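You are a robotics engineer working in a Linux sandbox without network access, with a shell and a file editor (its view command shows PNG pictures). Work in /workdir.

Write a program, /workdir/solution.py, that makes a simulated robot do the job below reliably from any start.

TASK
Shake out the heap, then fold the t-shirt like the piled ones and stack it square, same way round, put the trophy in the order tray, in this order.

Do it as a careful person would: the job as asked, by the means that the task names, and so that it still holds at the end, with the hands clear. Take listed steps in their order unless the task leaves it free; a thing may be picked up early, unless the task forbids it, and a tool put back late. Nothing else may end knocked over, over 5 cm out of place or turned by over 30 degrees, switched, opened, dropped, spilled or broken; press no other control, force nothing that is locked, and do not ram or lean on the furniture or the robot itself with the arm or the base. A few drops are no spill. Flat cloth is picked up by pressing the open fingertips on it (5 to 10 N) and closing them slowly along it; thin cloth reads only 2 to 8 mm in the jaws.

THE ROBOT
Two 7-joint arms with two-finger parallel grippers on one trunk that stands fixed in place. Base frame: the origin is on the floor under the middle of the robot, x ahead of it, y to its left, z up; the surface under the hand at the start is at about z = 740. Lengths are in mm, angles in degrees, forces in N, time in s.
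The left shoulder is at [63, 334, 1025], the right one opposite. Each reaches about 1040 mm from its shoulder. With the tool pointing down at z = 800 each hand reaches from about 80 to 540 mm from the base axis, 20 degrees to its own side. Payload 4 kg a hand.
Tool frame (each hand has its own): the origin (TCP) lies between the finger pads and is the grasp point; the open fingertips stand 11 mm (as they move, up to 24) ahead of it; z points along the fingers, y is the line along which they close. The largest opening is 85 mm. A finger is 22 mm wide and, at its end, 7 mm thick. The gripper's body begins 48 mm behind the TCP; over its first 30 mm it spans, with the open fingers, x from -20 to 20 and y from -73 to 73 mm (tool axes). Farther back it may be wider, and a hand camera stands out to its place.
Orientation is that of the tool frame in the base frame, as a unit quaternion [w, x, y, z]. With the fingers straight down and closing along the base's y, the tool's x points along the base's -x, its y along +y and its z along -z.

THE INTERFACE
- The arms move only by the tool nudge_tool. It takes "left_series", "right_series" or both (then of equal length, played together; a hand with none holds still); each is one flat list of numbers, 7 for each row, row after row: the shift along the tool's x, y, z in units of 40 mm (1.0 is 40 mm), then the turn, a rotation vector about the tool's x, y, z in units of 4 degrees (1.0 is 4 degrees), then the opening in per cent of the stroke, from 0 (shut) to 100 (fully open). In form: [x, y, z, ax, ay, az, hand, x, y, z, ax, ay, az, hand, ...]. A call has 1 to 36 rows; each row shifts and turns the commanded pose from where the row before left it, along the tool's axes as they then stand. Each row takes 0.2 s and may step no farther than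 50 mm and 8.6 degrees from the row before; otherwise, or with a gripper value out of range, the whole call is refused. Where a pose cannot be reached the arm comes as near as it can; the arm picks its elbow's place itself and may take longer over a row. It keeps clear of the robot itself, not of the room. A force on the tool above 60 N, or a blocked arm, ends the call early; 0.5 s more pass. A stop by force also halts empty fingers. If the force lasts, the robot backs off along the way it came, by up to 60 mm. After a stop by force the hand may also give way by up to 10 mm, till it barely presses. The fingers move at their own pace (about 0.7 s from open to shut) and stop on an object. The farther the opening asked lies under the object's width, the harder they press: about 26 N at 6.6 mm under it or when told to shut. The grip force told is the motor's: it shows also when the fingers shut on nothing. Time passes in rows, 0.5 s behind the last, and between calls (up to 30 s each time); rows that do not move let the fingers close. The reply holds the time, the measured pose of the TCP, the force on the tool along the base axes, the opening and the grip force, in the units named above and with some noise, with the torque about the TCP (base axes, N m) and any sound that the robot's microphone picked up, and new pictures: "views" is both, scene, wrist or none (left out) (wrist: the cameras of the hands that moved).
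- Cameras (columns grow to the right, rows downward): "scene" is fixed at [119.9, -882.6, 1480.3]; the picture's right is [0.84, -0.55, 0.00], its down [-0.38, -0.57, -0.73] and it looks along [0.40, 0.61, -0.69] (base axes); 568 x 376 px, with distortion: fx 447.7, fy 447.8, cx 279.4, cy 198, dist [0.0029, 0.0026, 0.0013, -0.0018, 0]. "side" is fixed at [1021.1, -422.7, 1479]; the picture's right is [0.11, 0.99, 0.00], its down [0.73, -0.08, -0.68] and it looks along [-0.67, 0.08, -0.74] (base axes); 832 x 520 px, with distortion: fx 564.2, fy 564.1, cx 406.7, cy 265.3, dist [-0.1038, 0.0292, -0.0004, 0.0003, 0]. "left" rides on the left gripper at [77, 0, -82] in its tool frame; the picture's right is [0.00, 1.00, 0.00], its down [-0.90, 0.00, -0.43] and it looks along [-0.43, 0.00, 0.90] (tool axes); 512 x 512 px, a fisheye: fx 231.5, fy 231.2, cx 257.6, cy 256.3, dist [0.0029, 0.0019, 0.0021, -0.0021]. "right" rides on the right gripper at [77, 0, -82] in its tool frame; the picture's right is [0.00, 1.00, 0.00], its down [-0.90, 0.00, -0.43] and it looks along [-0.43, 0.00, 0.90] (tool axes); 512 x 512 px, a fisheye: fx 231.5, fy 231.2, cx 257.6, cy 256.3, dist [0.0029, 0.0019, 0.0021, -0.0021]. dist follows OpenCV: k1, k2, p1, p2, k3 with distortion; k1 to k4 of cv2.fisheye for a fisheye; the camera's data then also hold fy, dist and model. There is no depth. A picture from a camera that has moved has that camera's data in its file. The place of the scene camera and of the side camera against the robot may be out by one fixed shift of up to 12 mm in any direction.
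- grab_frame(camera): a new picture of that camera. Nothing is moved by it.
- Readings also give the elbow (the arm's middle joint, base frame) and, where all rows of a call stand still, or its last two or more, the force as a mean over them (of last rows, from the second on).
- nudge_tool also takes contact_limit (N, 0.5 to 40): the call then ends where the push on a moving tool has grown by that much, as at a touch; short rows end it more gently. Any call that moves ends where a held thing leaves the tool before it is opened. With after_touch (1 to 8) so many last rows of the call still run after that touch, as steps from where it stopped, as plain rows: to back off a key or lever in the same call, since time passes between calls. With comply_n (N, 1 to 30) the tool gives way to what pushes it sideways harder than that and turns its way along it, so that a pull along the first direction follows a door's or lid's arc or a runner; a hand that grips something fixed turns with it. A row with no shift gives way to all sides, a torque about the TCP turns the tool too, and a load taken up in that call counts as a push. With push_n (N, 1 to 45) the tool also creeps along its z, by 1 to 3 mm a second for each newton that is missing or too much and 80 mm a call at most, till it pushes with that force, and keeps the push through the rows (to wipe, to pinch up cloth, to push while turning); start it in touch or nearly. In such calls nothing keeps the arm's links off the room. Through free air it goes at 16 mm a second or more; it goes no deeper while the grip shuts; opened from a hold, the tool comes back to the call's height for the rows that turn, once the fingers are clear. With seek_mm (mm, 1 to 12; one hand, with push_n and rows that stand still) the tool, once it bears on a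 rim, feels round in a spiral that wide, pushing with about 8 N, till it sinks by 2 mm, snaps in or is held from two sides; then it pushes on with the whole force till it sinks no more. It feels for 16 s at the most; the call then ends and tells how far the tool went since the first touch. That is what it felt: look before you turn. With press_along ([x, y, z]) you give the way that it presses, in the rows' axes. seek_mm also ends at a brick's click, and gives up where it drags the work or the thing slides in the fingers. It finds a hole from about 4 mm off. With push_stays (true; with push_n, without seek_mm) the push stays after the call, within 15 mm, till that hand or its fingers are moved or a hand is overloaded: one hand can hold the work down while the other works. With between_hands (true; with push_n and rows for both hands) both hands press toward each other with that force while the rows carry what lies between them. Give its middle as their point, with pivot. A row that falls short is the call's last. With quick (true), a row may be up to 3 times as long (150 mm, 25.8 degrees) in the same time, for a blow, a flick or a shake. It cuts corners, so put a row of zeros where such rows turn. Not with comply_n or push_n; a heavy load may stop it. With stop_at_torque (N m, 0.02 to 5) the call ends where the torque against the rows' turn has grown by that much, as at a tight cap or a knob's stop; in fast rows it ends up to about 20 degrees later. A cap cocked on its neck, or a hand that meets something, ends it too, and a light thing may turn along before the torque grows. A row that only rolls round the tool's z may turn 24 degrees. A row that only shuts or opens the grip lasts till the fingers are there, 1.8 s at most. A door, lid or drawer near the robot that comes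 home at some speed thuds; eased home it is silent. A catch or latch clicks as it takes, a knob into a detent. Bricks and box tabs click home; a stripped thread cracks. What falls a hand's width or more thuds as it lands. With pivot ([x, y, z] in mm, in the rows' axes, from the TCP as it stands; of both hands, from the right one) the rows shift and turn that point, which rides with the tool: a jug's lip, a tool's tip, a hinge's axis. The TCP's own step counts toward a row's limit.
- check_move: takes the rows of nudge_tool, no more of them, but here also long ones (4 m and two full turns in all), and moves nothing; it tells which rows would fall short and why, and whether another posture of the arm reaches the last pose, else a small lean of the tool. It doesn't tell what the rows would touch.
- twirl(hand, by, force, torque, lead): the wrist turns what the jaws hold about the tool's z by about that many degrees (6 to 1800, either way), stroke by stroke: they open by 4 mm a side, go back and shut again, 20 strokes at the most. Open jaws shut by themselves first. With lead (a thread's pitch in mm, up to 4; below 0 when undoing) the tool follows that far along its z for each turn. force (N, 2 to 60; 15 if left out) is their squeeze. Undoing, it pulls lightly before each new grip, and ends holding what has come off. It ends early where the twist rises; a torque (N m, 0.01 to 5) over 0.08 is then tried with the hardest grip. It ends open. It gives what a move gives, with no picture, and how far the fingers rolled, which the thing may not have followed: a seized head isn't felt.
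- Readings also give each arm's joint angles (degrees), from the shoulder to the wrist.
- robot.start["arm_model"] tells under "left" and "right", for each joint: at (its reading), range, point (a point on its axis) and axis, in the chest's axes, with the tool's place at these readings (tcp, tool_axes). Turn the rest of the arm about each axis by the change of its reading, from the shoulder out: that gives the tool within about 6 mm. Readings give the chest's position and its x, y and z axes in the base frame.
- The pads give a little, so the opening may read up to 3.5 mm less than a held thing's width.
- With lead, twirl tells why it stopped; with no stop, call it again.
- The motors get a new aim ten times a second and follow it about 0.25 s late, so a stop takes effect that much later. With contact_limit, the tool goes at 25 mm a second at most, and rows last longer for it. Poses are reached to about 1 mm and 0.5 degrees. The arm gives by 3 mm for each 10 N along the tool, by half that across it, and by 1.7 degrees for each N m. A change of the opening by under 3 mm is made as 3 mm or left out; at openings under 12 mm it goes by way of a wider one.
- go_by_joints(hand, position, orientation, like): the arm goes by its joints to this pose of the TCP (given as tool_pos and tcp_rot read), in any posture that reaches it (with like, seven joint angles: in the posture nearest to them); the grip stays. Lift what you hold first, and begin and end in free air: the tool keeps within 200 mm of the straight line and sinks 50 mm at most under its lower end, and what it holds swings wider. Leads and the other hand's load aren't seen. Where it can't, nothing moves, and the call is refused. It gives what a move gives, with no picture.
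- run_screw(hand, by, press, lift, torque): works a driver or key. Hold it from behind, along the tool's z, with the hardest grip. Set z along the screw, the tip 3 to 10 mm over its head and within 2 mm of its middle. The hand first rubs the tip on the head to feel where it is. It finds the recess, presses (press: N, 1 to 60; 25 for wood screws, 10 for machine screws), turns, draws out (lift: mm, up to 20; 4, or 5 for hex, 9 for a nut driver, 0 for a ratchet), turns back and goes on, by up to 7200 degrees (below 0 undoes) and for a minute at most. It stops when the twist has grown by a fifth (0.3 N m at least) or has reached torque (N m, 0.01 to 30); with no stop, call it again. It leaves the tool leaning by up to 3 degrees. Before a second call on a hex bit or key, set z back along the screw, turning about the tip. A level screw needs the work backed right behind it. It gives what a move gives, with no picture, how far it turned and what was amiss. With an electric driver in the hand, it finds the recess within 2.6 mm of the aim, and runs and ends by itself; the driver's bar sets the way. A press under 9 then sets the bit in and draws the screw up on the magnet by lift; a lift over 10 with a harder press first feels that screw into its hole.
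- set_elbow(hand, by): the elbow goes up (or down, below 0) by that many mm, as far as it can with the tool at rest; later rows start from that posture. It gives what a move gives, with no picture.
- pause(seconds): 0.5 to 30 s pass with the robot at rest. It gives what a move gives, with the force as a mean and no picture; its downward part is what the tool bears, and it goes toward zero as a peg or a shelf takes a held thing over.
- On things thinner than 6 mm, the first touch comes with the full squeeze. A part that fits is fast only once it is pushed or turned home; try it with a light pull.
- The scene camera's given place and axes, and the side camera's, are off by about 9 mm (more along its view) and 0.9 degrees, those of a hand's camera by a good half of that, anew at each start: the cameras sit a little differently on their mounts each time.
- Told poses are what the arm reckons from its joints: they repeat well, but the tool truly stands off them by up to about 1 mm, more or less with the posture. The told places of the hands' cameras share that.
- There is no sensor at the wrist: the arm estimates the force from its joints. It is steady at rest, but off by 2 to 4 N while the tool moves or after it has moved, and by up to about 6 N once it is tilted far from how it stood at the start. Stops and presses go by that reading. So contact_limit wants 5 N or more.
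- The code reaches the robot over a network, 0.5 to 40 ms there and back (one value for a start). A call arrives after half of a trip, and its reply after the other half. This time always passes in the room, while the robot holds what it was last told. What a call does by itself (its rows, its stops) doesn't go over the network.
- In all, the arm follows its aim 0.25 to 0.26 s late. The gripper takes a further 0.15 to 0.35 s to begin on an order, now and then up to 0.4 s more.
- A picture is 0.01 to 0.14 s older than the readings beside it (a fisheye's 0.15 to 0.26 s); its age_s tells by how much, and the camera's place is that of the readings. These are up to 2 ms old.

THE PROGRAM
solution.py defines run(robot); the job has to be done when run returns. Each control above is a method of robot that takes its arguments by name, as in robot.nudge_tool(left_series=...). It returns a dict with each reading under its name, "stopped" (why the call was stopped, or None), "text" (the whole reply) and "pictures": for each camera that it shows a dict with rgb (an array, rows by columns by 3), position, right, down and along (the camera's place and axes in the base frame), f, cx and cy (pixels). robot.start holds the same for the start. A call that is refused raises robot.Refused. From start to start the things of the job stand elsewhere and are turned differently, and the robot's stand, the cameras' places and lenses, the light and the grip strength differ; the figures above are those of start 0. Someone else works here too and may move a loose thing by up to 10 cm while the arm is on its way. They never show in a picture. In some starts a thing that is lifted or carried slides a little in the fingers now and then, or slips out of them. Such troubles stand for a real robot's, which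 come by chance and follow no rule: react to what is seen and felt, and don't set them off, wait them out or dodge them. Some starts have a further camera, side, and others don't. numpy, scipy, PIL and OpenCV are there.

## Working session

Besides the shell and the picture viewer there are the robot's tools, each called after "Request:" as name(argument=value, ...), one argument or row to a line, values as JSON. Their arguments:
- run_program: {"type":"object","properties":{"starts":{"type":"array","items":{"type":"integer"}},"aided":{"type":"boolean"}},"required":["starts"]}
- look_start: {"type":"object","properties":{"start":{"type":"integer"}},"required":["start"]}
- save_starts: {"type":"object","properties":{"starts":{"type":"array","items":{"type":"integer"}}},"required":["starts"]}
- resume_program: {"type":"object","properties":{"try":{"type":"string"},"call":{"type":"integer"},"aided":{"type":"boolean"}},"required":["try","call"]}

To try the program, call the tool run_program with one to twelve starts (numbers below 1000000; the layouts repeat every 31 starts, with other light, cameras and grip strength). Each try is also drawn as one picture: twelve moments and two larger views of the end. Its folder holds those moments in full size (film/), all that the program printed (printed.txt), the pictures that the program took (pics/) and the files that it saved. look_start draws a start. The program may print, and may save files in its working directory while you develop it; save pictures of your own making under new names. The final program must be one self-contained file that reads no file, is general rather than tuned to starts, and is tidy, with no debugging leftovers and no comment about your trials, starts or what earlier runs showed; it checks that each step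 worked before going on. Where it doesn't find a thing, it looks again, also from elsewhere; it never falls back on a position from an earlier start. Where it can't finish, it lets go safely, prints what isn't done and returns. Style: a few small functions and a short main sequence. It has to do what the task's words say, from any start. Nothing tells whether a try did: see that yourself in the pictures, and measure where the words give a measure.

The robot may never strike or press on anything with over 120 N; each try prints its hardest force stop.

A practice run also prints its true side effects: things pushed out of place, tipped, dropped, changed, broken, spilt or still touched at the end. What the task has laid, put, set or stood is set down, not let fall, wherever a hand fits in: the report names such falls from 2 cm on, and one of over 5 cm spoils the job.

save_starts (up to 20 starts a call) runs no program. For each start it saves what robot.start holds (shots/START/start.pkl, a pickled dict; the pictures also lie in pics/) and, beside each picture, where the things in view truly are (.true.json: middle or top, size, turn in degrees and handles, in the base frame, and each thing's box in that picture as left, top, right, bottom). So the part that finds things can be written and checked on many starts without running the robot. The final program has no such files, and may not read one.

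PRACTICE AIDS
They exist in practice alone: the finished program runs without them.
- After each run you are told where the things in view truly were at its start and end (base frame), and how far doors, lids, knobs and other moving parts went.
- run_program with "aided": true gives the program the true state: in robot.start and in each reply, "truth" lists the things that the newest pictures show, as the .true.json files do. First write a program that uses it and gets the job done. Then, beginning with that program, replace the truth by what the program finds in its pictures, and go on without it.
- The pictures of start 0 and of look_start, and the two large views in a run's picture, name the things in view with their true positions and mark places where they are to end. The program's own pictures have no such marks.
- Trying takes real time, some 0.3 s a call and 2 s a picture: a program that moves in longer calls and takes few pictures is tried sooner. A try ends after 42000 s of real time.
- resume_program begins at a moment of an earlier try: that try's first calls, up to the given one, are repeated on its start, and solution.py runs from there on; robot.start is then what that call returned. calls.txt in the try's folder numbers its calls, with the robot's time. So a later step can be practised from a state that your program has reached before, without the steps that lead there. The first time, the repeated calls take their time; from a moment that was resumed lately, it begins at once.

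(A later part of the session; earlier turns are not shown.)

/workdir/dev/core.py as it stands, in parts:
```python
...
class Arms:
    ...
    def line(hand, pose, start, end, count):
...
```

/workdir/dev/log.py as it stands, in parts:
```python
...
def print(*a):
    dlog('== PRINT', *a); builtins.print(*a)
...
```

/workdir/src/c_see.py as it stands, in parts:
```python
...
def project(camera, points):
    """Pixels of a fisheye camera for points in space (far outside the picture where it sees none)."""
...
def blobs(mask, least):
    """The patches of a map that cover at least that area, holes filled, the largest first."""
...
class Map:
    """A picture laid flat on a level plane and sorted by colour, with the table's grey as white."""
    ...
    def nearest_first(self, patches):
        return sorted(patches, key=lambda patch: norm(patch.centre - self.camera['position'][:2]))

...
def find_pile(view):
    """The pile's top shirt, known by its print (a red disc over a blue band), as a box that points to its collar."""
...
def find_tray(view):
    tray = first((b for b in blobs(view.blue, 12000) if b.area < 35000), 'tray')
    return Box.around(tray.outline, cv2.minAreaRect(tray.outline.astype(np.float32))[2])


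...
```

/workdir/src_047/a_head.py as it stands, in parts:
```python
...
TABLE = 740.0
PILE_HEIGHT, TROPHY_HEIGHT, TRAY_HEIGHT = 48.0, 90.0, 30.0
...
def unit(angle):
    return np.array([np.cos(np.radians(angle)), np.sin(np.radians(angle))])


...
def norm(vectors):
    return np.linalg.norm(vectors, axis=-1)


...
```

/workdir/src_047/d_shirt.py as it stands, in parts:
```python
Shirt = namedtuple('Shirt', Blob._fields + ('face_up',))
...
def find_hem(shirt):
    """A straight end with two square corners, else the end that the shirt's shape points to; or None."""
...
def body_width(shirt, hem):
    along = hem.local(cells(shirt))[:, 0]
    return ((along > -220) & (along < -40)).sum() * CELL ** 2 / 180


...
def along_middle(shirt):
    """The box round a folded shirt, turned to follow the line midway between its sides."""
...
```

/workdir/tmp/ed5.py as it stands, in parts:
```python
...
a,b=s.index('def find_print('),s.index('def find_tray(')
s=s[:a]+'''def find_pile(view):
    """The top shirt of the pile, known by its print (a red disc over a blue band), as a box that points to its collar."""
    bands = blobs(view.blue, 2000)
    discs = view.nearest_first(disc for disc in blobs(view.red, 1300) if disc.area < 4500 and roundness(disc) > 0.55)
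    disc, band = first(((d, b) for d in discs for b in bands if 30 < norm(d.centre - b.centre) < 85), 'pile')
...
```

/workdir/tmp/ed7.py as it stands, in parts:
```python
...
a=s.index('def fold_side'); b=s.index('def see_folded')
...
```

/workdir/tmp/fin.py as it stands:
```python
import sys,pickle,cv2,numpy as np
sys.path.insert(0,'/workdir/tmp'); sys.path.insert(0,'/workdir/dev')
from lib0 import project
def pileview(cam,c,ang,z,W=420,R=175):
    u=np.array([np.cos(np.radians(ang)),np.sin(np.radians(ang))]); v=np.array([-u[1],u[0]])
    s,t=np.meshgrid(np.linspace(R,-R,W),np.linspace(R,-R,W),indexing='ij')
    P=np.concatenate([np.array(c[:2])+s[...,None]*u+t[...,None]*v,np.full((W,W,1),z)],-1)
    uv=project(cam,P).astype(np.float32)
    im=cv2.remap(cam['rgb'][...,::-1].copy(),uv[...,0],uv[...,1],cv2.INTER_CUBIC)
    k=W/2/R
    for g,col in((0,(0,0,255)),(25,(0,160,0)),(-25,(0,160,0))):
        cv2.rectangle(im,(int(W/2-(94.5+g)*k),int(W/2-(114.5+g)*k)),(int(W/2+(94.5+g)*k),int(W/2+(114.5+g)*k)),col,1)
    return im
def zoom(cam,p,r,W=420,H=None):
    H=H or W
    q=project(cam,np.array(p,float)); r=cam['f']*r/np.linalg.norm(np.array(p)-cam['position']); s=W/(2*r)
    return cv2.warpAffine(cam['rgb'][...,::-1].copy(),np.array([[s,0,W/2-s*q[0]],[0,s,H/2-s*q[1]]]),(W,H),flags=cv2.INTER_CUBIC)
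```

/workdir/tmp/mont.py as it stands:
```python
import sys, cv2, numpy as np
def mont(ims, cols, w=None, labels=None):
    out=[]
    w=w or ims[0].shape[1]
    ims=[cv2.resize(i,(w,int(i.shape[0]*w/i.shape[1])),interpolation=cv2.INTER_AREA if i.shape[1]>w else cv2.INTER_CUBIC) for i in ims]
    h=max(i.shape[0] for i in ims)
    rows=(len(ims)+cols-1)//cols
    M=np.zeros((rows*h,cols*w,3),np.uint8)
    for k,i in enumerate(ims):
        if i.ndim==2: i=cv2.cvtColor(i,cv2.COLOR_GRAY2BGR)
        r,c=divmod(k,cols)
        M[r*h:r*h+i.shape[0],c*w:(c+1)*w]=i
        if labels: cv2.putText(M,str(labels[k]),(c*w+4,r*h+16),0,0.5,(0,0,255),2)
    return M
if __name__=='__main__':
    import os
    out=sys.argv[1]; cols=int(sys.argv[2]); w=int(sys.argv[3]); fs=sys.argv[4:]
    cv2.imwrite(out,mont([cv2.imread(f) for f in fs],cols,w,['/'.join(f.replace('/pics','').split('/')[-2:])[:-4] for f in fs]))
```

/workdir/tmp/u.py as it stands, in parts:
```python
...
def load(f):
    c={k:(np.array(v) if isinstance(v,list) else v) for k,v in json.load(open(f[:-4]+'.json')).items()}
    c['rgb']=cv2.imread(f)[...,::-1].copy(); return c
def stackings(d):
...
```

View /workdir/runs/048_start1024/film.png

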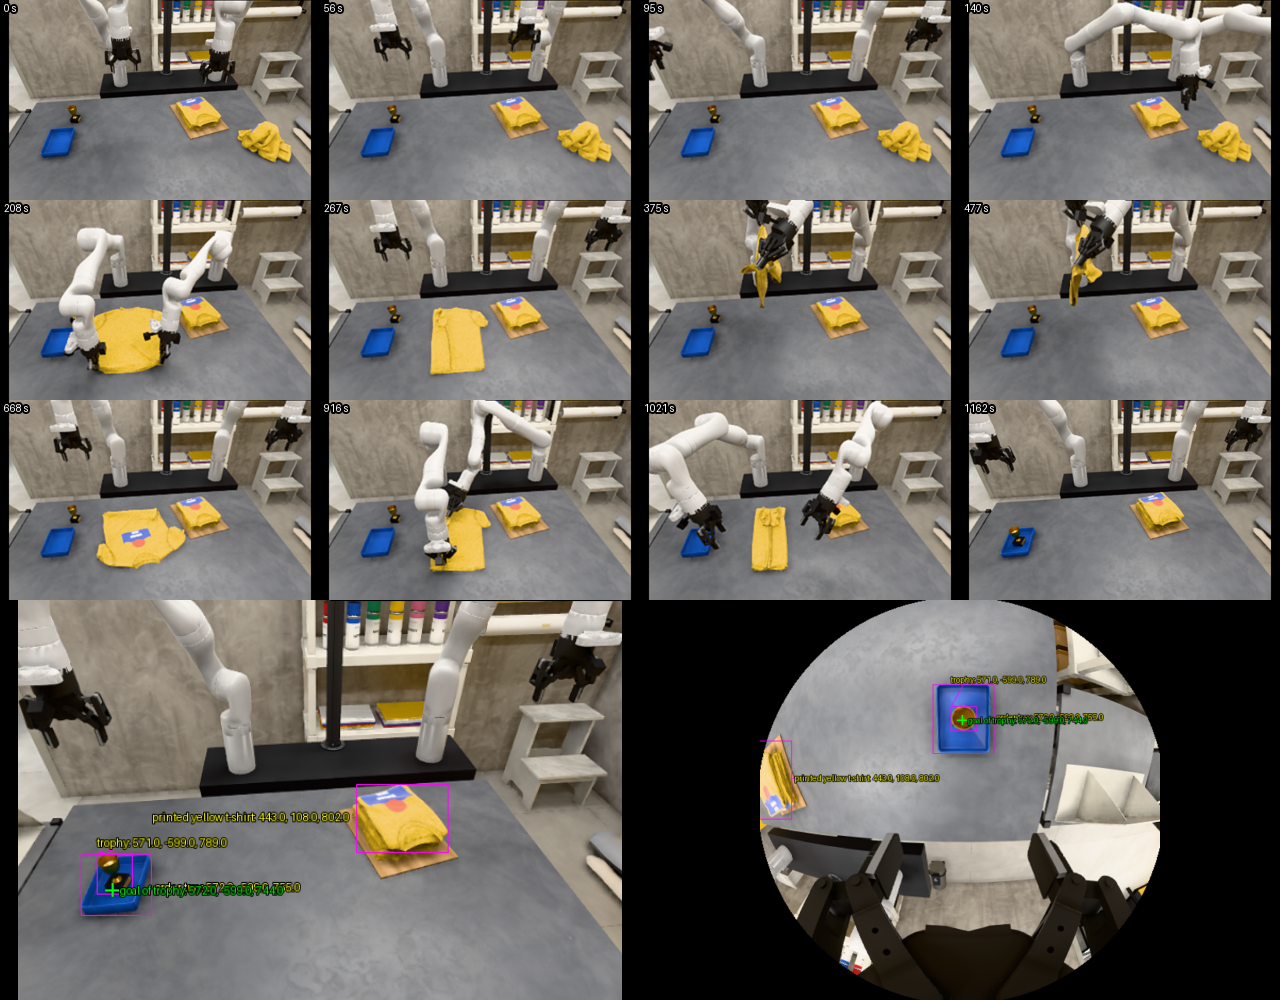

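View /workdir/tmp/a.jpg

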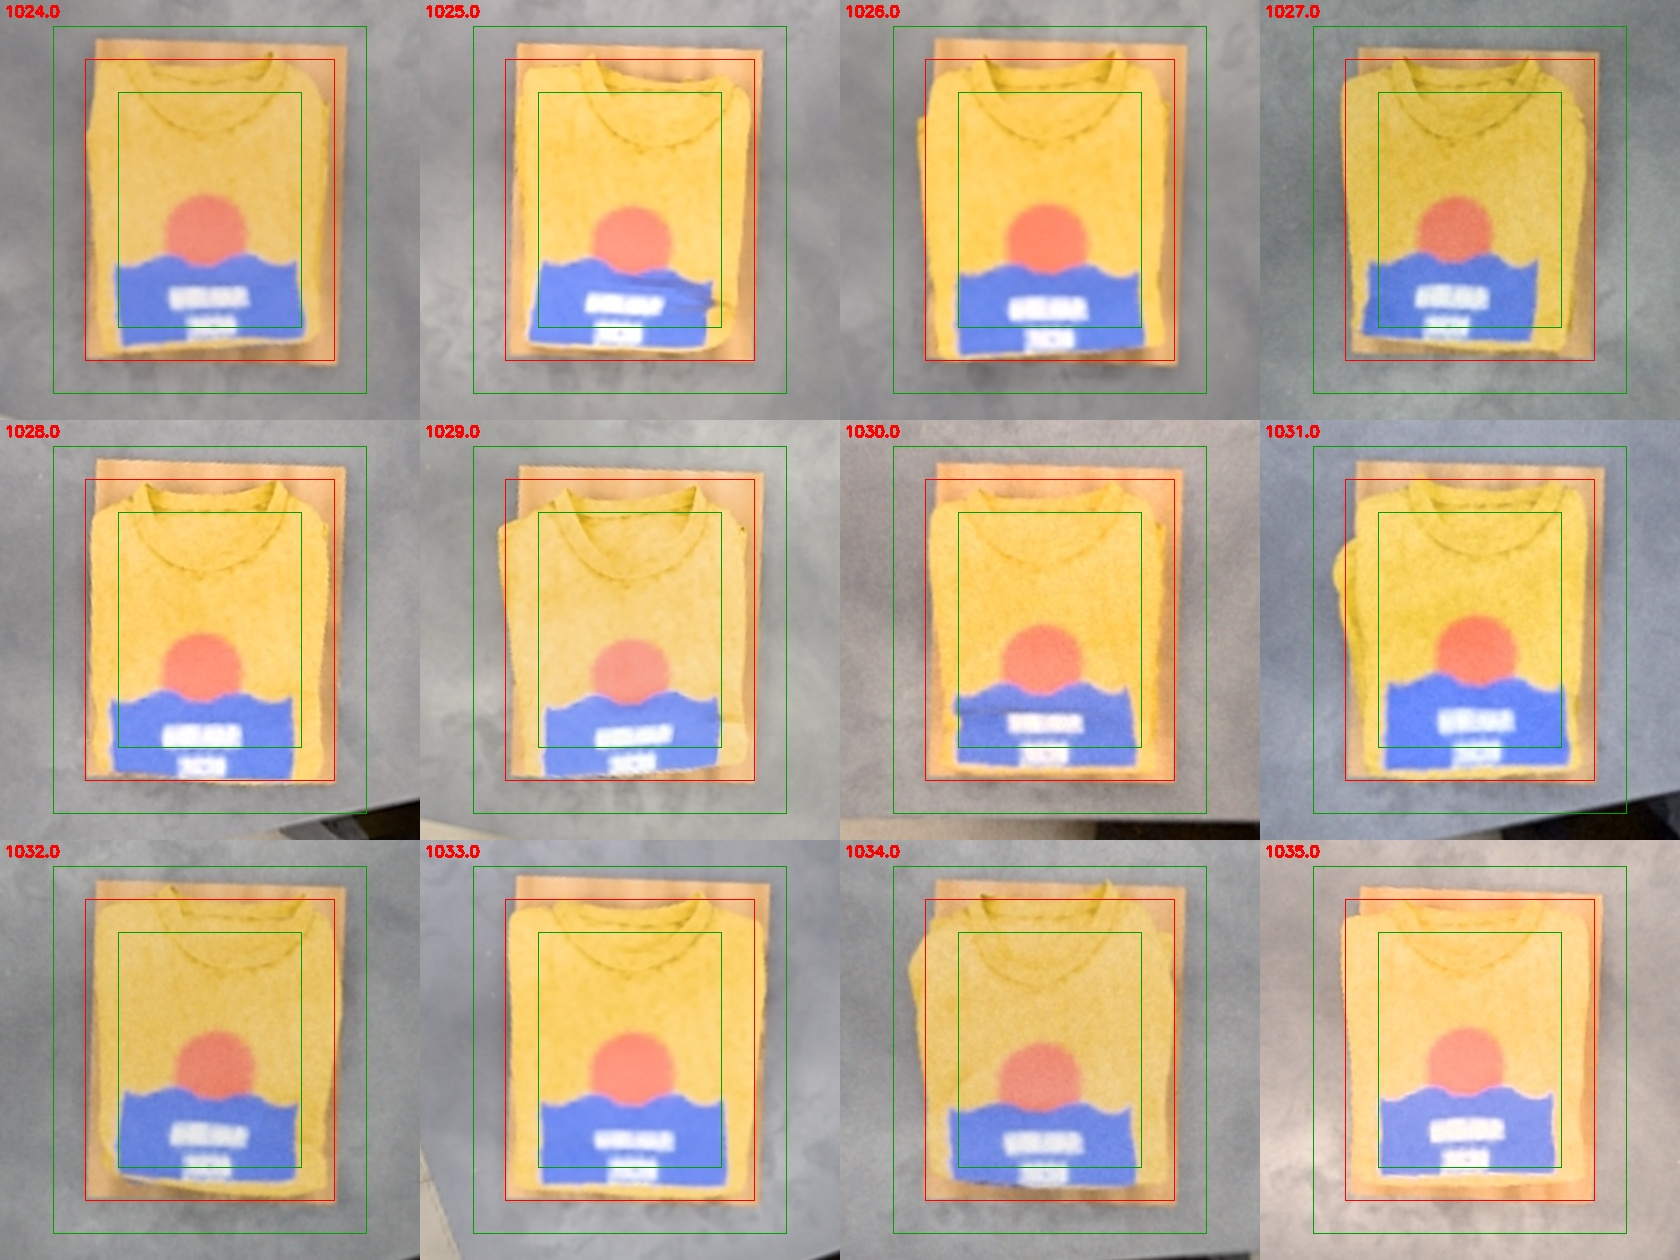

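```bash
cd /workdir && cat tmp/us.py; tail -52 runs/048_start1024/calls.txt | tr '\n' ';'
```

```text
# us.py RUN cols w start[:first[:last]] ... : top views of the lane from unaided pictures
import sys
sys.path.insert(0,'/workdir/tmp')
from u import *
ims=[];lab=[]; w=int(sys.argv[3])
for a in sys.argv[4:]:
    s,*r=a.split(':'); d=f'/workdir/runs/{sys.argv[1]}_start{s}'; r=[int(x) for x in r]+[0,9999][len(r):]
    fs=sorted(glob.glob(d+'/pics/*_left.png')+glob.glob(d+'/pics/*_right.png'),key=lambda f:int(f.split('/')[-1].split('_')[0])); got=[]
    for i,f in enumerate(fs):
        n=int(f.split('/')[-1].split('_')[0]); c=load(f); p=c['position']
        if r[0]<=n<=r[1] and 1150<p[2]<1168:
            if got and got[-1][0]==i-1: got.pop()
            got.append((i,n,c))
    for i,n,c in got:
        v=Map(c,8.); b=v.nearest_first(blobs(v.coloured,16000)); cen=b[0].centre if b and norm(b[0].centre-c['position'][:2])<60 else c['position'][:2]
        ims.append(pileview(c,cen,0,748,w,270)); lab.append(f'{s} {n}')
cv2.imwrite('/workdir/tmp/a.jpg',mont(ims,int(sys.argv[2]),w,lab)); print(lab)
408 1081.8 s pause;409 1081.9 s grab_frame;410 1084.7 s nudge_tool;411 1085.4 s nudge_tool;412 1087.1 s nudge_tool;413 1093.3 s go_by_joints;414 1099.9 s go_by_joints;415 1103.7 s go_by_joints;416 1104.7 s pause;417 1104.7 s grab_frame;418 1108.7 s go_by_joints;419 1110.4 s go_by_joints;420 1111.4 s pause;421 1111.4 s grab_frame;422 1114.4 s go_by_joints;423 1115.4 s pause;424 1115.4 s grab_frame;425 1117.3 s nudge_tool;426 1118.3 s pause;427 1118.3 s grab_frame;428 1121.2 s nudge_tool;429 1123.3 s nudge_tool;430 1124.5 s nudge_tool;431 1125.8 s nudge_tool;432 1127.3 s nudge_tool;433 1129.5 s go_by_joints;434 1130.5 s pause;435 1130.5 s grab_frame;436 1133.5 s go_by_joints;437 1134.5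 s pause;438 1134.5 s grab_frame;439 1138.3 s go_by_joints;440 1139.3 s pause;441 1139.3 s grab_frame;442 1141.3 s nudge_tool;443 1142.3 s pause;444 1142.3 s grab_frame;445 1145.2 s nudge_tool;446 1147.2 s nudge_tool;447 1148.9 s nudge_tool;448 1150.0 s nudge_tool;449 1151.0 s pause;450 1151.0 s grab_frame;451 1152.2 s nudge_tool;452 1154.9 s nudge_tool;453 1156.2 s nudge_tool;454 1157.7 s nudge_tool;455 1159.4 s go_by_joints;456 1160.4 s pause;457 1160.4 s grab_frame;458 1161.6 s pause;459 1161.6 s grab_frame;
```

```bash
cd /workdir && python3 tmp/us.py 048 6 290 1024
```

```text
['1024 37', '1024 110', '1024 140', '1024 376', '1024 396', '1024 428', '1024 447']
```

```bash
cd /workdir && python3 - <<'E'
import glob,json
fs=sorted(glob.glob('runs/048_start1024/pics/*_left.json')+glob.glob('runs/048_start1024/pics/*_right.json'),key=lambda f:int(f.split('/')[-1].split('_')[0]))
print(' | '.join(f"{f.split('/')[-1][:-5]} {[round(x) for x in json.load(open(f))['position']]}" for f in fs))
E
```

```text
000_left [452, 131, 1097] | 000_right [400, -261, 1147] | 006_left [449, 229, 1174] | 009_left [445, 111, 1174] | 013_left [522, 109, 1174] | 017_left [445, 112, 1175] | 021_left [371, 108, 1174] | 025_left [445, 109, 1174] | 030_right [518, -471, 1175] | 033_right [574, -605, 1175] | 037_right [630, -593, 1164] | 041_right [574, -603, 1176] | 045_right [502, -605, 1176] | 049_right [574, -605, 1175] | 052_right [518, -471, 1176] | 056_right [412, -556, 1175] | 060_right [478, -101, 1176] | 063_right [550, -267, 1166] | 068_left [679, 328, 1164] | 091_right [550, -267, 1166] | 108_right [551, -267, 1166] | 110_right [551, -267, 1166] | 121_left [426, -293, 885] | 123_right [818, -293, 863] | 140_right [551, -267, 1165] | 149_right [480, -232, 886] | 151_left [765, -210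, 878] | 154_right [482, -251, 888] | 156_left [763, -222, 880] | 175_right [551, -268, 1166] | 177_right [551, -268, 1166] | 195_right [551, -267, 1165] | 213_right [550, -268, 1166] | 216_right [552, -318, 1165] | 235_right [550, -268, 1165] | 238_right [536, -321, 1166] | 255_right [551, -268, 1165] | 258_right [509, -239, 1165] | 276_right [551, -267, 1165] | 293_right [551, -267, 1165] | 309_right [551, -266, 1166] | 326_right [550, -267, 1165] | 329_right [507, -245, 1165] | 344_right [551, -268, 1165] | 359_right [551, -267, 1165] | 374_right [551, -268, 1166] | 376_right [551, -268, 1166] | 385_left [418, -262, 886] | 387_right [809, -288, 862] | 396_right [550, -268, 1166] | 404_right [477, -208, 886] | 406_left [766, -212, 877] | 409_right [475, -225, 888] | 411_left [764, -213, 881] | 428_right [551, -268, 1165] | 440_left [444, 104, 1174] | 444_right [551, -267, 1165] | 447_right [453, -261, 1166] | 458_left [338, 237, 902] | 460_right [405, -64, 901] | 468_left [444, 104, 1174] | 472_right [409, -558, 1175] | 475_right [570, -599, 1175] | 478_right [486, -557, 956] | 486_right [571, -600, 1175] | 490_right [409, -551, 1175] | 493_right [570, -600, 1176] | 496_right [480, -549, 956] | 502_right [568, -602, 945] | 509_right [570, -599, 1175] | 511_right [570, -599, 1175]
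```

```bash
cd /workdir && sed -i 's/1150<p\[2\]<1168/1150<p[2]<1170 and n>60/; s/1150<p\[2\]<1165/1150<p[2]<1170/' tmp/us.py && grep -n "1150" tmp/us.py && python3 - <<'E'
import sys; sys.path.insert(0,'/workdir/tmp')
from u import *
ims=[];lab=[]
for n in (91,110,140,177,195,216,238,258,276,293,309,329,344,359,376,396,428,447):
    c=load(f'/workdir/runs/048_start1024/pics/{n:03d}_right.png'); ims.append(pileview(c,c['position'][:2],0,748,280,290)); lab.append(str(n))
cv2.imwrite('/workdir/tmp/a.jpg',mont(ims,6,280,lab))
E
```

```text
11:        if r[0]<=n<=r[1] and 1150<p[2]<1170 and n>60:
```

View /workdir/tmp/a.jpg

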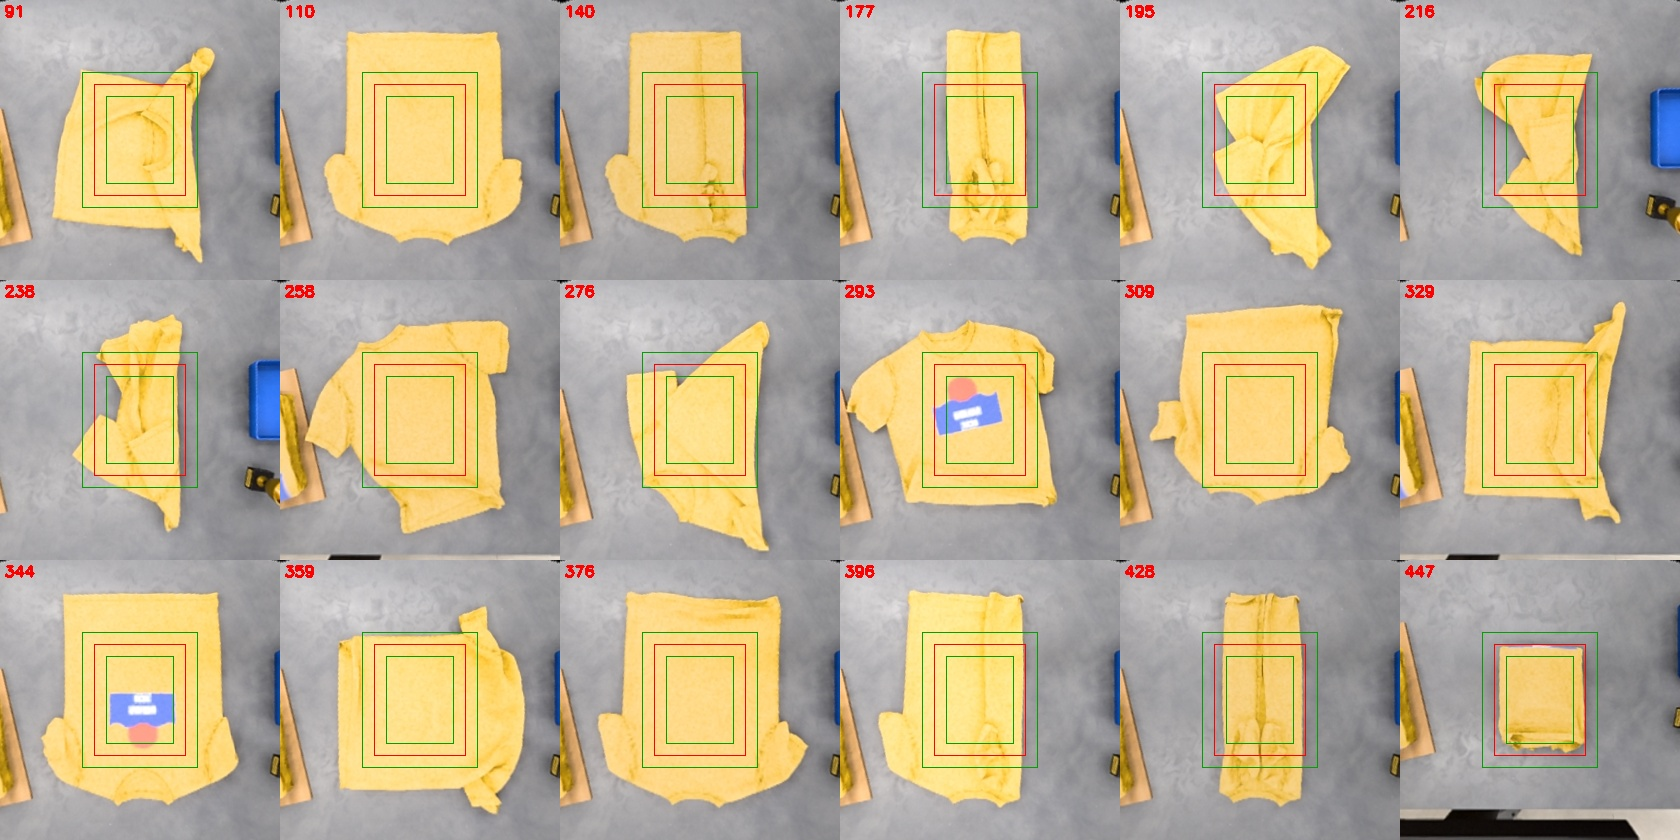

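```bash
cd /workdir && cat > tmp/wid.py <<'E'
import sys; sys.path.insert(0,'/workdir/tmp')
from u import *
from multiprocessing import Pool
def one(d):
    fs=sorted(glob.glob(d+'/pics/*_right.png'),key=lambda f:int(f.split('/')[-1].split('_')[0])); out=[]
    # calibration as in the program
    cams=[load(f) for f in fs[1:12]]
    sh=None
    for i in range(len(cams)-2):
        r=[c['right'] for c in cams[i:i+3]]
        if abs(r[0][0])>0.9 and r[0][0]*r[1][0]<-0.8 and r[0][0]*r[2][0]>0.8:
            views=[Map(c,28.) for c in cams[i:i+3]]
            far,turned,place=(find_tray(v).centre for v in views); eye=views[2].camera['position']
            creep=(far-place)/(views[0].camera['position'][0]-eye[0]); sh=(eye[2]-TABLE-28)*creep[0]/(1-creep[0]); lean=np.degrees(np.arccos(cams[i]['along']@cams[i+2]['along']))
            c=dict(cams[i+3]); c['position']=c['position']+[0,0,sh]; t=find_tray(Map(c,28.)); break
    for f in fs:
        c=load(f); p=c['position']
        if 1150<p[2]<1170 and int(f.split('/')[-1].split('_')[0])>60:
            c['position']=p+[0,0,sh]
            for h,rng,name in ((6.,(400,475),'flat'),(16.,(395,475),'strip'),(18.,(180,260),'pack')):
                v=Map(c,h); b=v.nearest_first(blobs(v.coloured,16000))
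                if not b or norm(b[0].centre-p[:2])>50: continue
                box=along_middle(b[0])
                if name=='flat':
                    s=Shirt(*b[0],False); hem=find_hem(s) if box.width>330 else None
                    if hem and abs(hem.angle)<10 and body_width(s,hem)>300: out.append(f'flat {box.length:.0f}x{body_width(s,hem):.0f}')
                elif rng[0]<box.length<rng[1] and box.width<225: out.append(f'{name} {box.length:.0f}x{box.width:.0f}')
    return f'{d[-4:]} dz {sh:5.1f} lean {lean:4.1f} tray {max(t.length,t.width):.0f}x{min(t.length,t.width):.0f} '+' | '.join(dict.fromkeys(out))
if __name__=='__main__':
    ds=sum((sorted(glob.glob(f'/workdir/runs/{r}_start*')) for r in sys.argv[1:]),[])
    for s in Pool(4).map(one,ds): print(s)
E
python3 tmp/wid.py 043 047 048
```

```text
1000 dz -11.7 lean 11.8 tray 159x120 pack 222x176 | flat 431x321 | strip 429x170 | pack 217x174 | pack 238x152 | flat 446x305 | flat 435x316 | strip 425x179 | strip 416x177 | pack 216x180
1001 dz  -4.1 lean  5.5 tray 159x119 pack 224x176 | flat 443x320 | strip 433x179 | pack 216x181
1002 dz -11.1 lean  8.2 tray 161x121 pack 225x178 | flat 432x322 | flat 432x323 | strip 429x178 | pack 207x178
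1003 dz  -3.2 lean  nan tray 161x121 flat 444x317 | strip 436x178 | pack 213x177
1004 dz   4.3 lean  0.6 tray 161x121 flat 431x320 | strip 430x179 | pack 220x177
1005 dz   5.8 lean  3.8 tray 163x122 pack 226x180 | flat 437x329 | strip 432x172 | pack 213x178
1006 dz -12.4 lean 14.5 tray 158x119 pack 223x174 | flat 428x321 | flat 428x322 | strip 423x174 | pack 210x176
1007 dz  -1.0 lean  5.5 tray 161x122 flat 436x324 | flat 437x324 | strip 434x172 | pack 220x172
1008 dz  -5.1 lean  7.5 tray 160x120 pack 226x177 | pack 225x178 | flat 432x320 | strip 429x180 | pack 210x187
1009 dz  11.4 lean 20.1 tray 165x124 pack 229x180 | flat 443x327 | strip 436x175 | pack 212x176
1010 dz  -8.9 lean  7.5 tray 160x120 pack 226x178 | strip 433x179 | pack 221x180
1011 dz  -8.6 lean  4.6 tray 161x121 pack 225x177 | flat 417x318 | strip 414x193 | pack 209x192 | pack 206x205 | flat 440x302 | flat 455x314 | strip 434x191 | pack 217x193
1012 dz   4.1 lean  5.0 tray 162x122 pack 228x179 | flat 442x318 | flat 444x318 | strip 437x193 | pack 223x193
1013 dz  -2.8 lean  3.9 tray 160x120 pack 228x179 | strip 443x182 | pack 204x179
1014 dz  10.8 lean  1.5 tray 163x122 pack 225x181 | flat 436x329 | strip 434x171 | pack 218x174
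1015 dz   6.9 lean  0.4 tray 161x122 pack 226x180 | flat 443x385 | strip 434x175 | pack 214x180
1016 dz   6.3 lean 13.7 tray 162x122 pack 226x179 | flat 439x326 | strip 435x187 | pack 216x184
1017 dz   5.8 lean  3.6 tray 158x118 pack 224x178 | flat 436x324 | flat 435x323 | strip 431x179 | pack 204x177
1018 dz   2.2 lean  3.9 tray 161x122 pack 226x177 | flat 444x314 | strip 438x182 | pack 214x186
1019 dz  -6.4 lean  nan tray 160x121 pack 224x178 | pack 226x177 | flat 422x321 | flat 422x318 | strip 419x177 | pack 213x180
1020 dz  -6.4 lean  9.9 tray 159x120 pack 226x178 | flat 436x319 | strip 435x174 | pack 214x180
1021 dz  -1.5 lean  9.0 tray 161x121 pack 229x180 | pack 227x179 | flat 434x325 | strip 432x186 | pack 211x184
1022 dz  -3.4 lean  4.5 tray 160x121 flat 435x326 | strip 434x166 | pack 214x180
1023 dz  10.2 lean 14.9 tray 162x122 flat 444x322 | strip 439x191 | pack 219x189
1024 dz  -6.2 lean 13.0 tray 158x120 flat 438x322 | strip 432x161 | strip 432x217 | flat 412x329 | flat 439x324 | flat 440x321 | strip 426x166 | pack 209x172
1025 dz   6.3 lean  0.6 tray 162x122 pack 227x180 | strip 431x181 | pack 215x180
1026 dz   8.1 lean  7.4 tray 162x123 pack 229x180 | strip 410x219 | flat 451x320 | strip 436x176 | pack 217x176
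1027 dz   9.5 lean  0.7 tray 163x123 pack 227x179 | pack 228x179 | flat 447x318 | flat 448x318 | strip 442x201 | pack 224x197 | pack 214x197
1028 dz  -5.3 lean  0.2 tray 158x120 pack 226x177 | flat 442x316 | strip 433x183 | pack 211x184
1029 dz -14.4 lean  8.2 tray 160x119 pack 224x176 | flat 437x310 | strip 430x180 | pack 206x180
1030 dz -14.9 lean 12.8 tray 158x119 pack 226x177 | pack 222x175 | flat 431x321 | strip 426x176 | pack 210x176
1031 dz -10.2 lean 10.8 tray 160x121 pack 225x177 | flat 433x321 | strip 426x174 | pack 209x175
1032 dz   4.5 lean  3.5 tray 161x121 pack 226x178 | flat 441x319 | strip 437x192 | pack 220x191
1033 dz  -4.6 lean  7.3 tray 162x122 pack 224x177 | flat 435x320 | strip 430x180 | pack 208x182
1034 dz   0.8 lean  nan tray 162x121 flat 443x314 | flat 441x314 | strip 439x184 | pack 210x187
1035 dz  -4.0 lean  0.3 tray 160x120 flat 434x326 | strip 432x182 | pack 213x190/workdir/tmp/wid.py:14: RuntimeWarning: invalid value encountered in arccos
  creep=(far-place)/(views[0].camera['position'][0]-eye[0]); sh=(eye[2]-TABLE-28)*creep[0]/(1-creep[0]); lean=np.degrees(np.arccos(cams[i]['along']@cams[i+2]['along']))
/workdir/tmp/wid.py:14: RuntimeWarning: invalid value encountered in arccos
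  creep=(far-place)/(views[0].camera['position'][0]-eye[0]); sh=(eye[2]-TABLE-28)*creep[0]/(1-creep[0]); lean=np.degrees(np.arccos(cams[i]['along']@cams[i+2]['along']))
/workdir/tmp/wid.py:14: RuntimeWarning: invalid value encountered in arccos
  creep=(far-place)/(views[0].camera['position'][0]-eye[0]); sh=(eye[2]-TABLE-28)*creep[0]/(1-creep[0]); lean=np.degrees(np.arccos(cams[i]['along']@cams[i+2]['along']))
```

```bash
cd /workdir && cat tmp/fin.py | head -30; cat > tmp/zo.py <<'E'
import sys; sys.path.insert(0,'/workdir/tmp')
from u import *
def rect(cam,pile,z,S=2,R=140):
    a=np.arange(R,-R,-1/S); A,B=np.meshgrid(a,a,indexing='ij')
    P=pile.centre+A[...,None]*unit(pile.angle)+B[...,None]*unit(pile.angle+90)
    u,v=project(cam,np.dstack([P,np.full(A.shape,z)]))
    return cv2.remap(cam['rgb'][...,::-1].copy(),u.astype('f4'),v.astype('f4'),cv2.INTER_CUBIC)
def enh(im):
    l=cv2.cvtColor(im,cv2.COLOR_BGR2LAB).astype('f4'); L=cv2.GaussianBlur(l[...,0],(0,0),1.2)
    l[...,0]=np.clip(170+3.2*(L-cv2.GaussianBlur(L,(0,0),14)),0,255); return cv2.cvtColor(l.astype('u1'),cv2.COLOR_LAB2BGR)
if __name__=='__main__':
    ims=[];lab=[]
    for a in sys.argv[1:]:
        d=glob.glob(f'/workdir/runs/*_start{a}')[-1]; f,g=stackings(d)[-1]; pile=find_pile(Map(load(f),PILE_HEIGHT))
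        im=enh(rect(load(g),pile,797))
        for k in range(-120,121,10):
            x=int((140-k)*2); cv2.line(im,(x,548 if k%50 else 535),(x,560),(0,0,0),1); cv2.line(im,(x,0),(x,12 if k%50 else 25),(0,0,0),1)
        ims.append(im); lab.append(a)
    cv2.imwrite('/workdir/tmp/a.jpg',mont(ims,3,560,lab))
E
python3 tmp/zo.py 1031 1034 1023 1015 1012 1029
```

```text
import sys,pickle,cv2,numpy as np
sys.path.insert(0,'/workdir/tmp'); sys.path.insert(0,'/workdir/dev')
from lib0 import project
def pileview(cam,c,ang,z,W=420,R=175):
    u=np.array([np.cos(np.radians(ang)),np.sin(np.radians(ang))]); v=np.array([-u[1],u[0]])
    s,t=np.meshgrid(np.linspace(R,-R,W),np.linspace(R,-R,W),indexing='ij')
    P=np.concatenate([np.array(c[:2])+s[...,None]*u+t[...,None]*v,np.full((W,W,1),z)],-1)
    uv=project(cam,P).astype(np.float32)
    im=cv2.remap(cam['rgb'][...,::-1].copy(),uv[...,0],uv[...,1],cv2.INTER_CUBIC)
    k=W/2/R
    for g,col in((0,(0,0,255)),(25,(0,160,0)),(-25,(0,160,0))):
        cv2.rectangle(im,(int(W/2-(94.5+g)*k),int(W/2-(114.5+g)*k)),(int(W/2+(94.5+g)*k),int(W/2+(114.5+g)*k)),col,1)
    return im
def zoom(cam,p,r,W=420,H=None):
    H=H or W
    q=project(cam,np.array(p,float)); r=cam['f']*r/np.linalg.norm(np.array(p)-cam['position']); s=W/(2*r)
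    return cv2.warpAffine(cam['rgb'][...,::-1].copy(),np.array([[s,0,W/2-s*q[0]],[0,s,H/2-s*q[1]]]),(W,H),flags=cv2.INTER_CUBIC)
```

View /workdir/tmp/a.jpg

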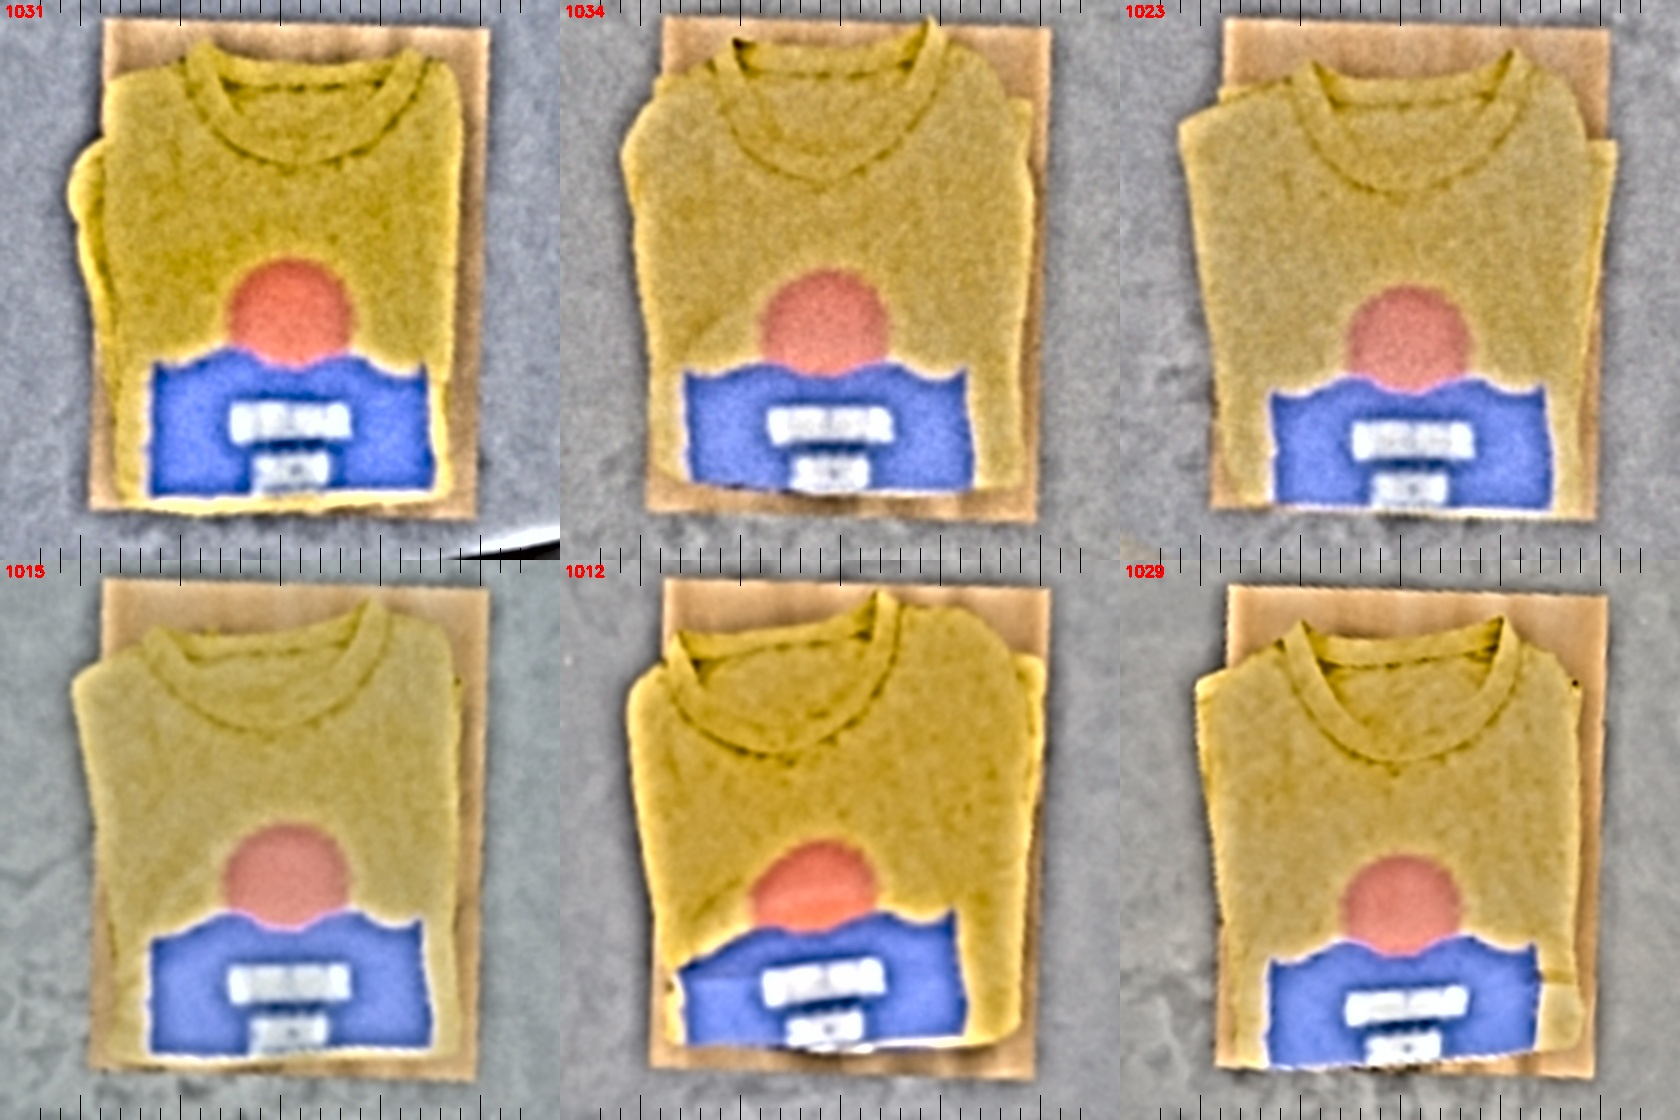

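```bash
cd /workdir && cat > tmp/sil.py <<'E'
import sys; sys.path.insert(0,'/workdir/tmp')
from zo import *
from multiprocessing import Pool
def shirtmask(im,S=1,R=140):
    f=cv2.GaussianBlur(im.astype('f4'),(0,0),1.3)+1; l=np.log(f); ch=np.dstack([l[...,2]-l[...,1],l[...,1]-l[...,0]])
    at=lambda a0,a1,b0,b1: np.median(ch[(R-a1)*S:(R-a0)*S,(R-b1)*S:(R-b0)*S].reshape(-1,2),0)
    refs=np.array([at(5,45,-60,60),at(-95,-60,35,55),at(118,122,-95,-75),at(-60,60,125,135)])
    k=np.linalg.norm((ch[...,None,:]-refs)*[2.5,1],axis=-1).argmin(-1)
    m=(k==0).astype('u1'); m[(R-60)*S:(R+98)*S,(R-62)*S:(R+62)*S]=1
    m=cv2.morphologyEx(m,cv2.MORPH_OPEN,np.ones((4,4),'u1')); m=cv2.morphologyEx(m,cv2.MORPH_CLOSE,np.ones((1,35),'u1'))
    c=max(cv2.findContours(m,cv2.RETR_EXTERNAL,cv2.CHAIN_APPROX_NONE)[0],key=cv2.contourArea)
    return cv2.drawContours(np.zeros_like(m),[c],-1,1,-1),c
def one(a):
    d,old=a; f,g=stackings(d)[-1]; pile=find_pile(Map(load(f),PILE_HEIGHT))
    im=rect(load(f if old else g),pile,778 if old else 799,1); m,c=shirtmask(im)
    rows=range(140-95,140+92); L=np.array([140-np.flatnonzero(m[r]).min() if m[r].any() else 0 for r in rows]); Rr=np.array([np.flatnonzero(m[r]).max()-140 if m[r].any() else 0 for r in rows])
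    s=f'{d[-4:]}{" old" if old else "    "} left max {L.max():4d} med {np.median(L):4.0f} fold {np.median(L[-30:]):4.0f} out {L.max()-np.median(L):3.0f} | right max {Rr.max():4d} med {np.median(Rr):4.0f} fold {np.median(Rr[-30:]):4.0f} out {Rr.max()-np.median(Rr):3.0f} | width {L.max()+Rr.max()}'
    im=enh(im); cv2.drawContours(im,[c],-1,(0,0,255),1); return s,im
if __name__=='__main__':
    ds=sum((sorted(glob.glob(f'/workdir/runs/{r}_start*')) for r in sys.argv[1:]),[])
    res=Pool(4).map(one,[(d,True) for d in ds[3:7]]+[(d,False) for d in ds])
    for s,_ in res: print(s)
    cv2.imwrite('/workdir/tmp/a.jpg',mont([i for _,i in res],8,230,[s[:8] for s,_ in res]))
E
python3 tmp/sil.py 043 047 048
```

```text
1003 old left max   91 med   88 fold   82 out   3 | right max  105 med   98 fold   88 out   7 | width 196
1004 old left max   88 med   85 fold   82 out   3 | right max   96 med   91 fold   89 out   5 | width 184
1005 old left max   89 med   87 fold   82 out   2 | right max   97 med   91 fold   88 out   6 | width 186
1006 old left max   90 med   87 fold   83 out   3 | right max   99 med   94 fold   90 out   5 | width 189
1000     left max   96 med   89 fold   83 out   7 | right max  100 med   96 fold   95 out   4 | width 196
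1001     left max   95 med   92 fold   88 out   3 | right max   98 med   94 fold   89 out   4 | width 193
1002     left max   91 med   84 fold   78 out   7 | right max   98 med   95 fold   86 out   3 | width 189
1003     left max   98 med   92 fold   61 out   6 | right max   95 med   89 fold   88 out   6 | width 193
1004     left max   98 med   87 fold   77 out  11 | right max   99 med   94 fold   87 out   5 | width 197
1005     left max   87 med   82 fold   79 out   5 | right max   92 med   90 fold   90 out   2 | width 179
1006     left max  104 med   96 fold   83 out   8 | right max  101 med   98 fold   93 out   3 | width 205
1007     left max   91 med   85 fold   79 out   6 | right max   98 med   95 fold   88 out   3 | width 189
1008     left max   99 med   90 fold   84 out   9 | right max   98 med   95 fold   92 out   3 | width 197
1009     left max   93 med   84 fold   77 out   9 | right max  103 med   98 fold   92 out   5 | width 196
1010     left max   95 med   90 fold   79 out   5 | right max  106 med   98 fold   91 out   8 | width 201
1011     left max   97 med   91 fold   87 out   6 | right max  101 med   99 fold   93 out   2 | width 198
1012     left max  103 med   94 fold   61 out   9 | right max  101 med   94 fold   90 out   7 | width 204
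1013     left max   89 med   88 fold   85 out   1 | right max  102 med   99 fold   93 out   3 | width 191
1014     left max   94 med   91 fold   84 out   3 | right max   95 med   90 fold   86 out   5 | width 189
1015     left max  101 med   87 fold   81 out  14 | right max   94 med   91 fold   90 out   3 | width 195
1016     left max   97 med   92 fold   89 out   5 | right max  102 med   99 fold   93 out   3 | width 199
1017     left max   97 med   90 fold   83 out   7 | right max   92 med   88 fold   84 out   4 | width 189
1018     left max   97 med   94 fold   84 out   3 | right max   98 med   96 fold   95 out   2 | width 195
1019     left max  100 med   96 fold   61 out   4 | right max   94 med   89 fold   76 out   5 | width 194
1020     left max   93 med   85 fold   82 out   8 | right max   98 med   96 fold   96 out   2 | width 191
1021     left max  100 med   91 fold   83 out   9 | right max   92 med   88 fold   85 out   4 | width 192
1022     left max   93 med   90 fold   87 out   3 | right max   96 med   92 fold   88 out   4 | width 189
1023     left max  107 med   95 fold   88 out  12 | right max  107 med   97 fold   91 out  10 | width 214
1024     left max   94 med   88 fold   87 out   6 | right max   95 med   90 fold   86 out   5 | width 189
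1025     left max   87 med   82 fold   61 out   5 | right max   94 med   90 fold   84 out   4 | width 181
1026     left max  100 med   93 fold   87 out   7 | right max   94 med   89 fold   87 out   5 | width 194
1027     left max   96 med   92 fold   61 out   4 | right max   92 med   86 fold   82 out   6 | width 188
1028     left max   90 med   89 fold   86 out   1 | right max   94 med   88 fold   85 out   6 | width 184
1029     left max  100 med   89 fold   86 out  11 | right max  100 med   98 fold   95 out   2 | width 200
1030     left max   90 med   85 fold   80 out   5 | right max   91 med   87 fold   84 out   4 | width 181
1031     left max  102 med   89 fold   80 out  13 | right max   91 med   87 fold   62 out   4 | width 193
1032     left max   86 med   84 fold   82 out   2 | right max  102 med   97 fold   89 out   5 | width 188
1033     left max   90 med   89 fold   87 out   1 | right max  104 med  100 fold   92 out   4 | width 194
1034     left max  106 med   97 fold   90 out   9 | right max   99 med   95 fold   92 out   4 | width 205
1035     left max   97 med   90 fold   88 out   7 | right max  101 med   98 fold   95 out   3 | width 198
```

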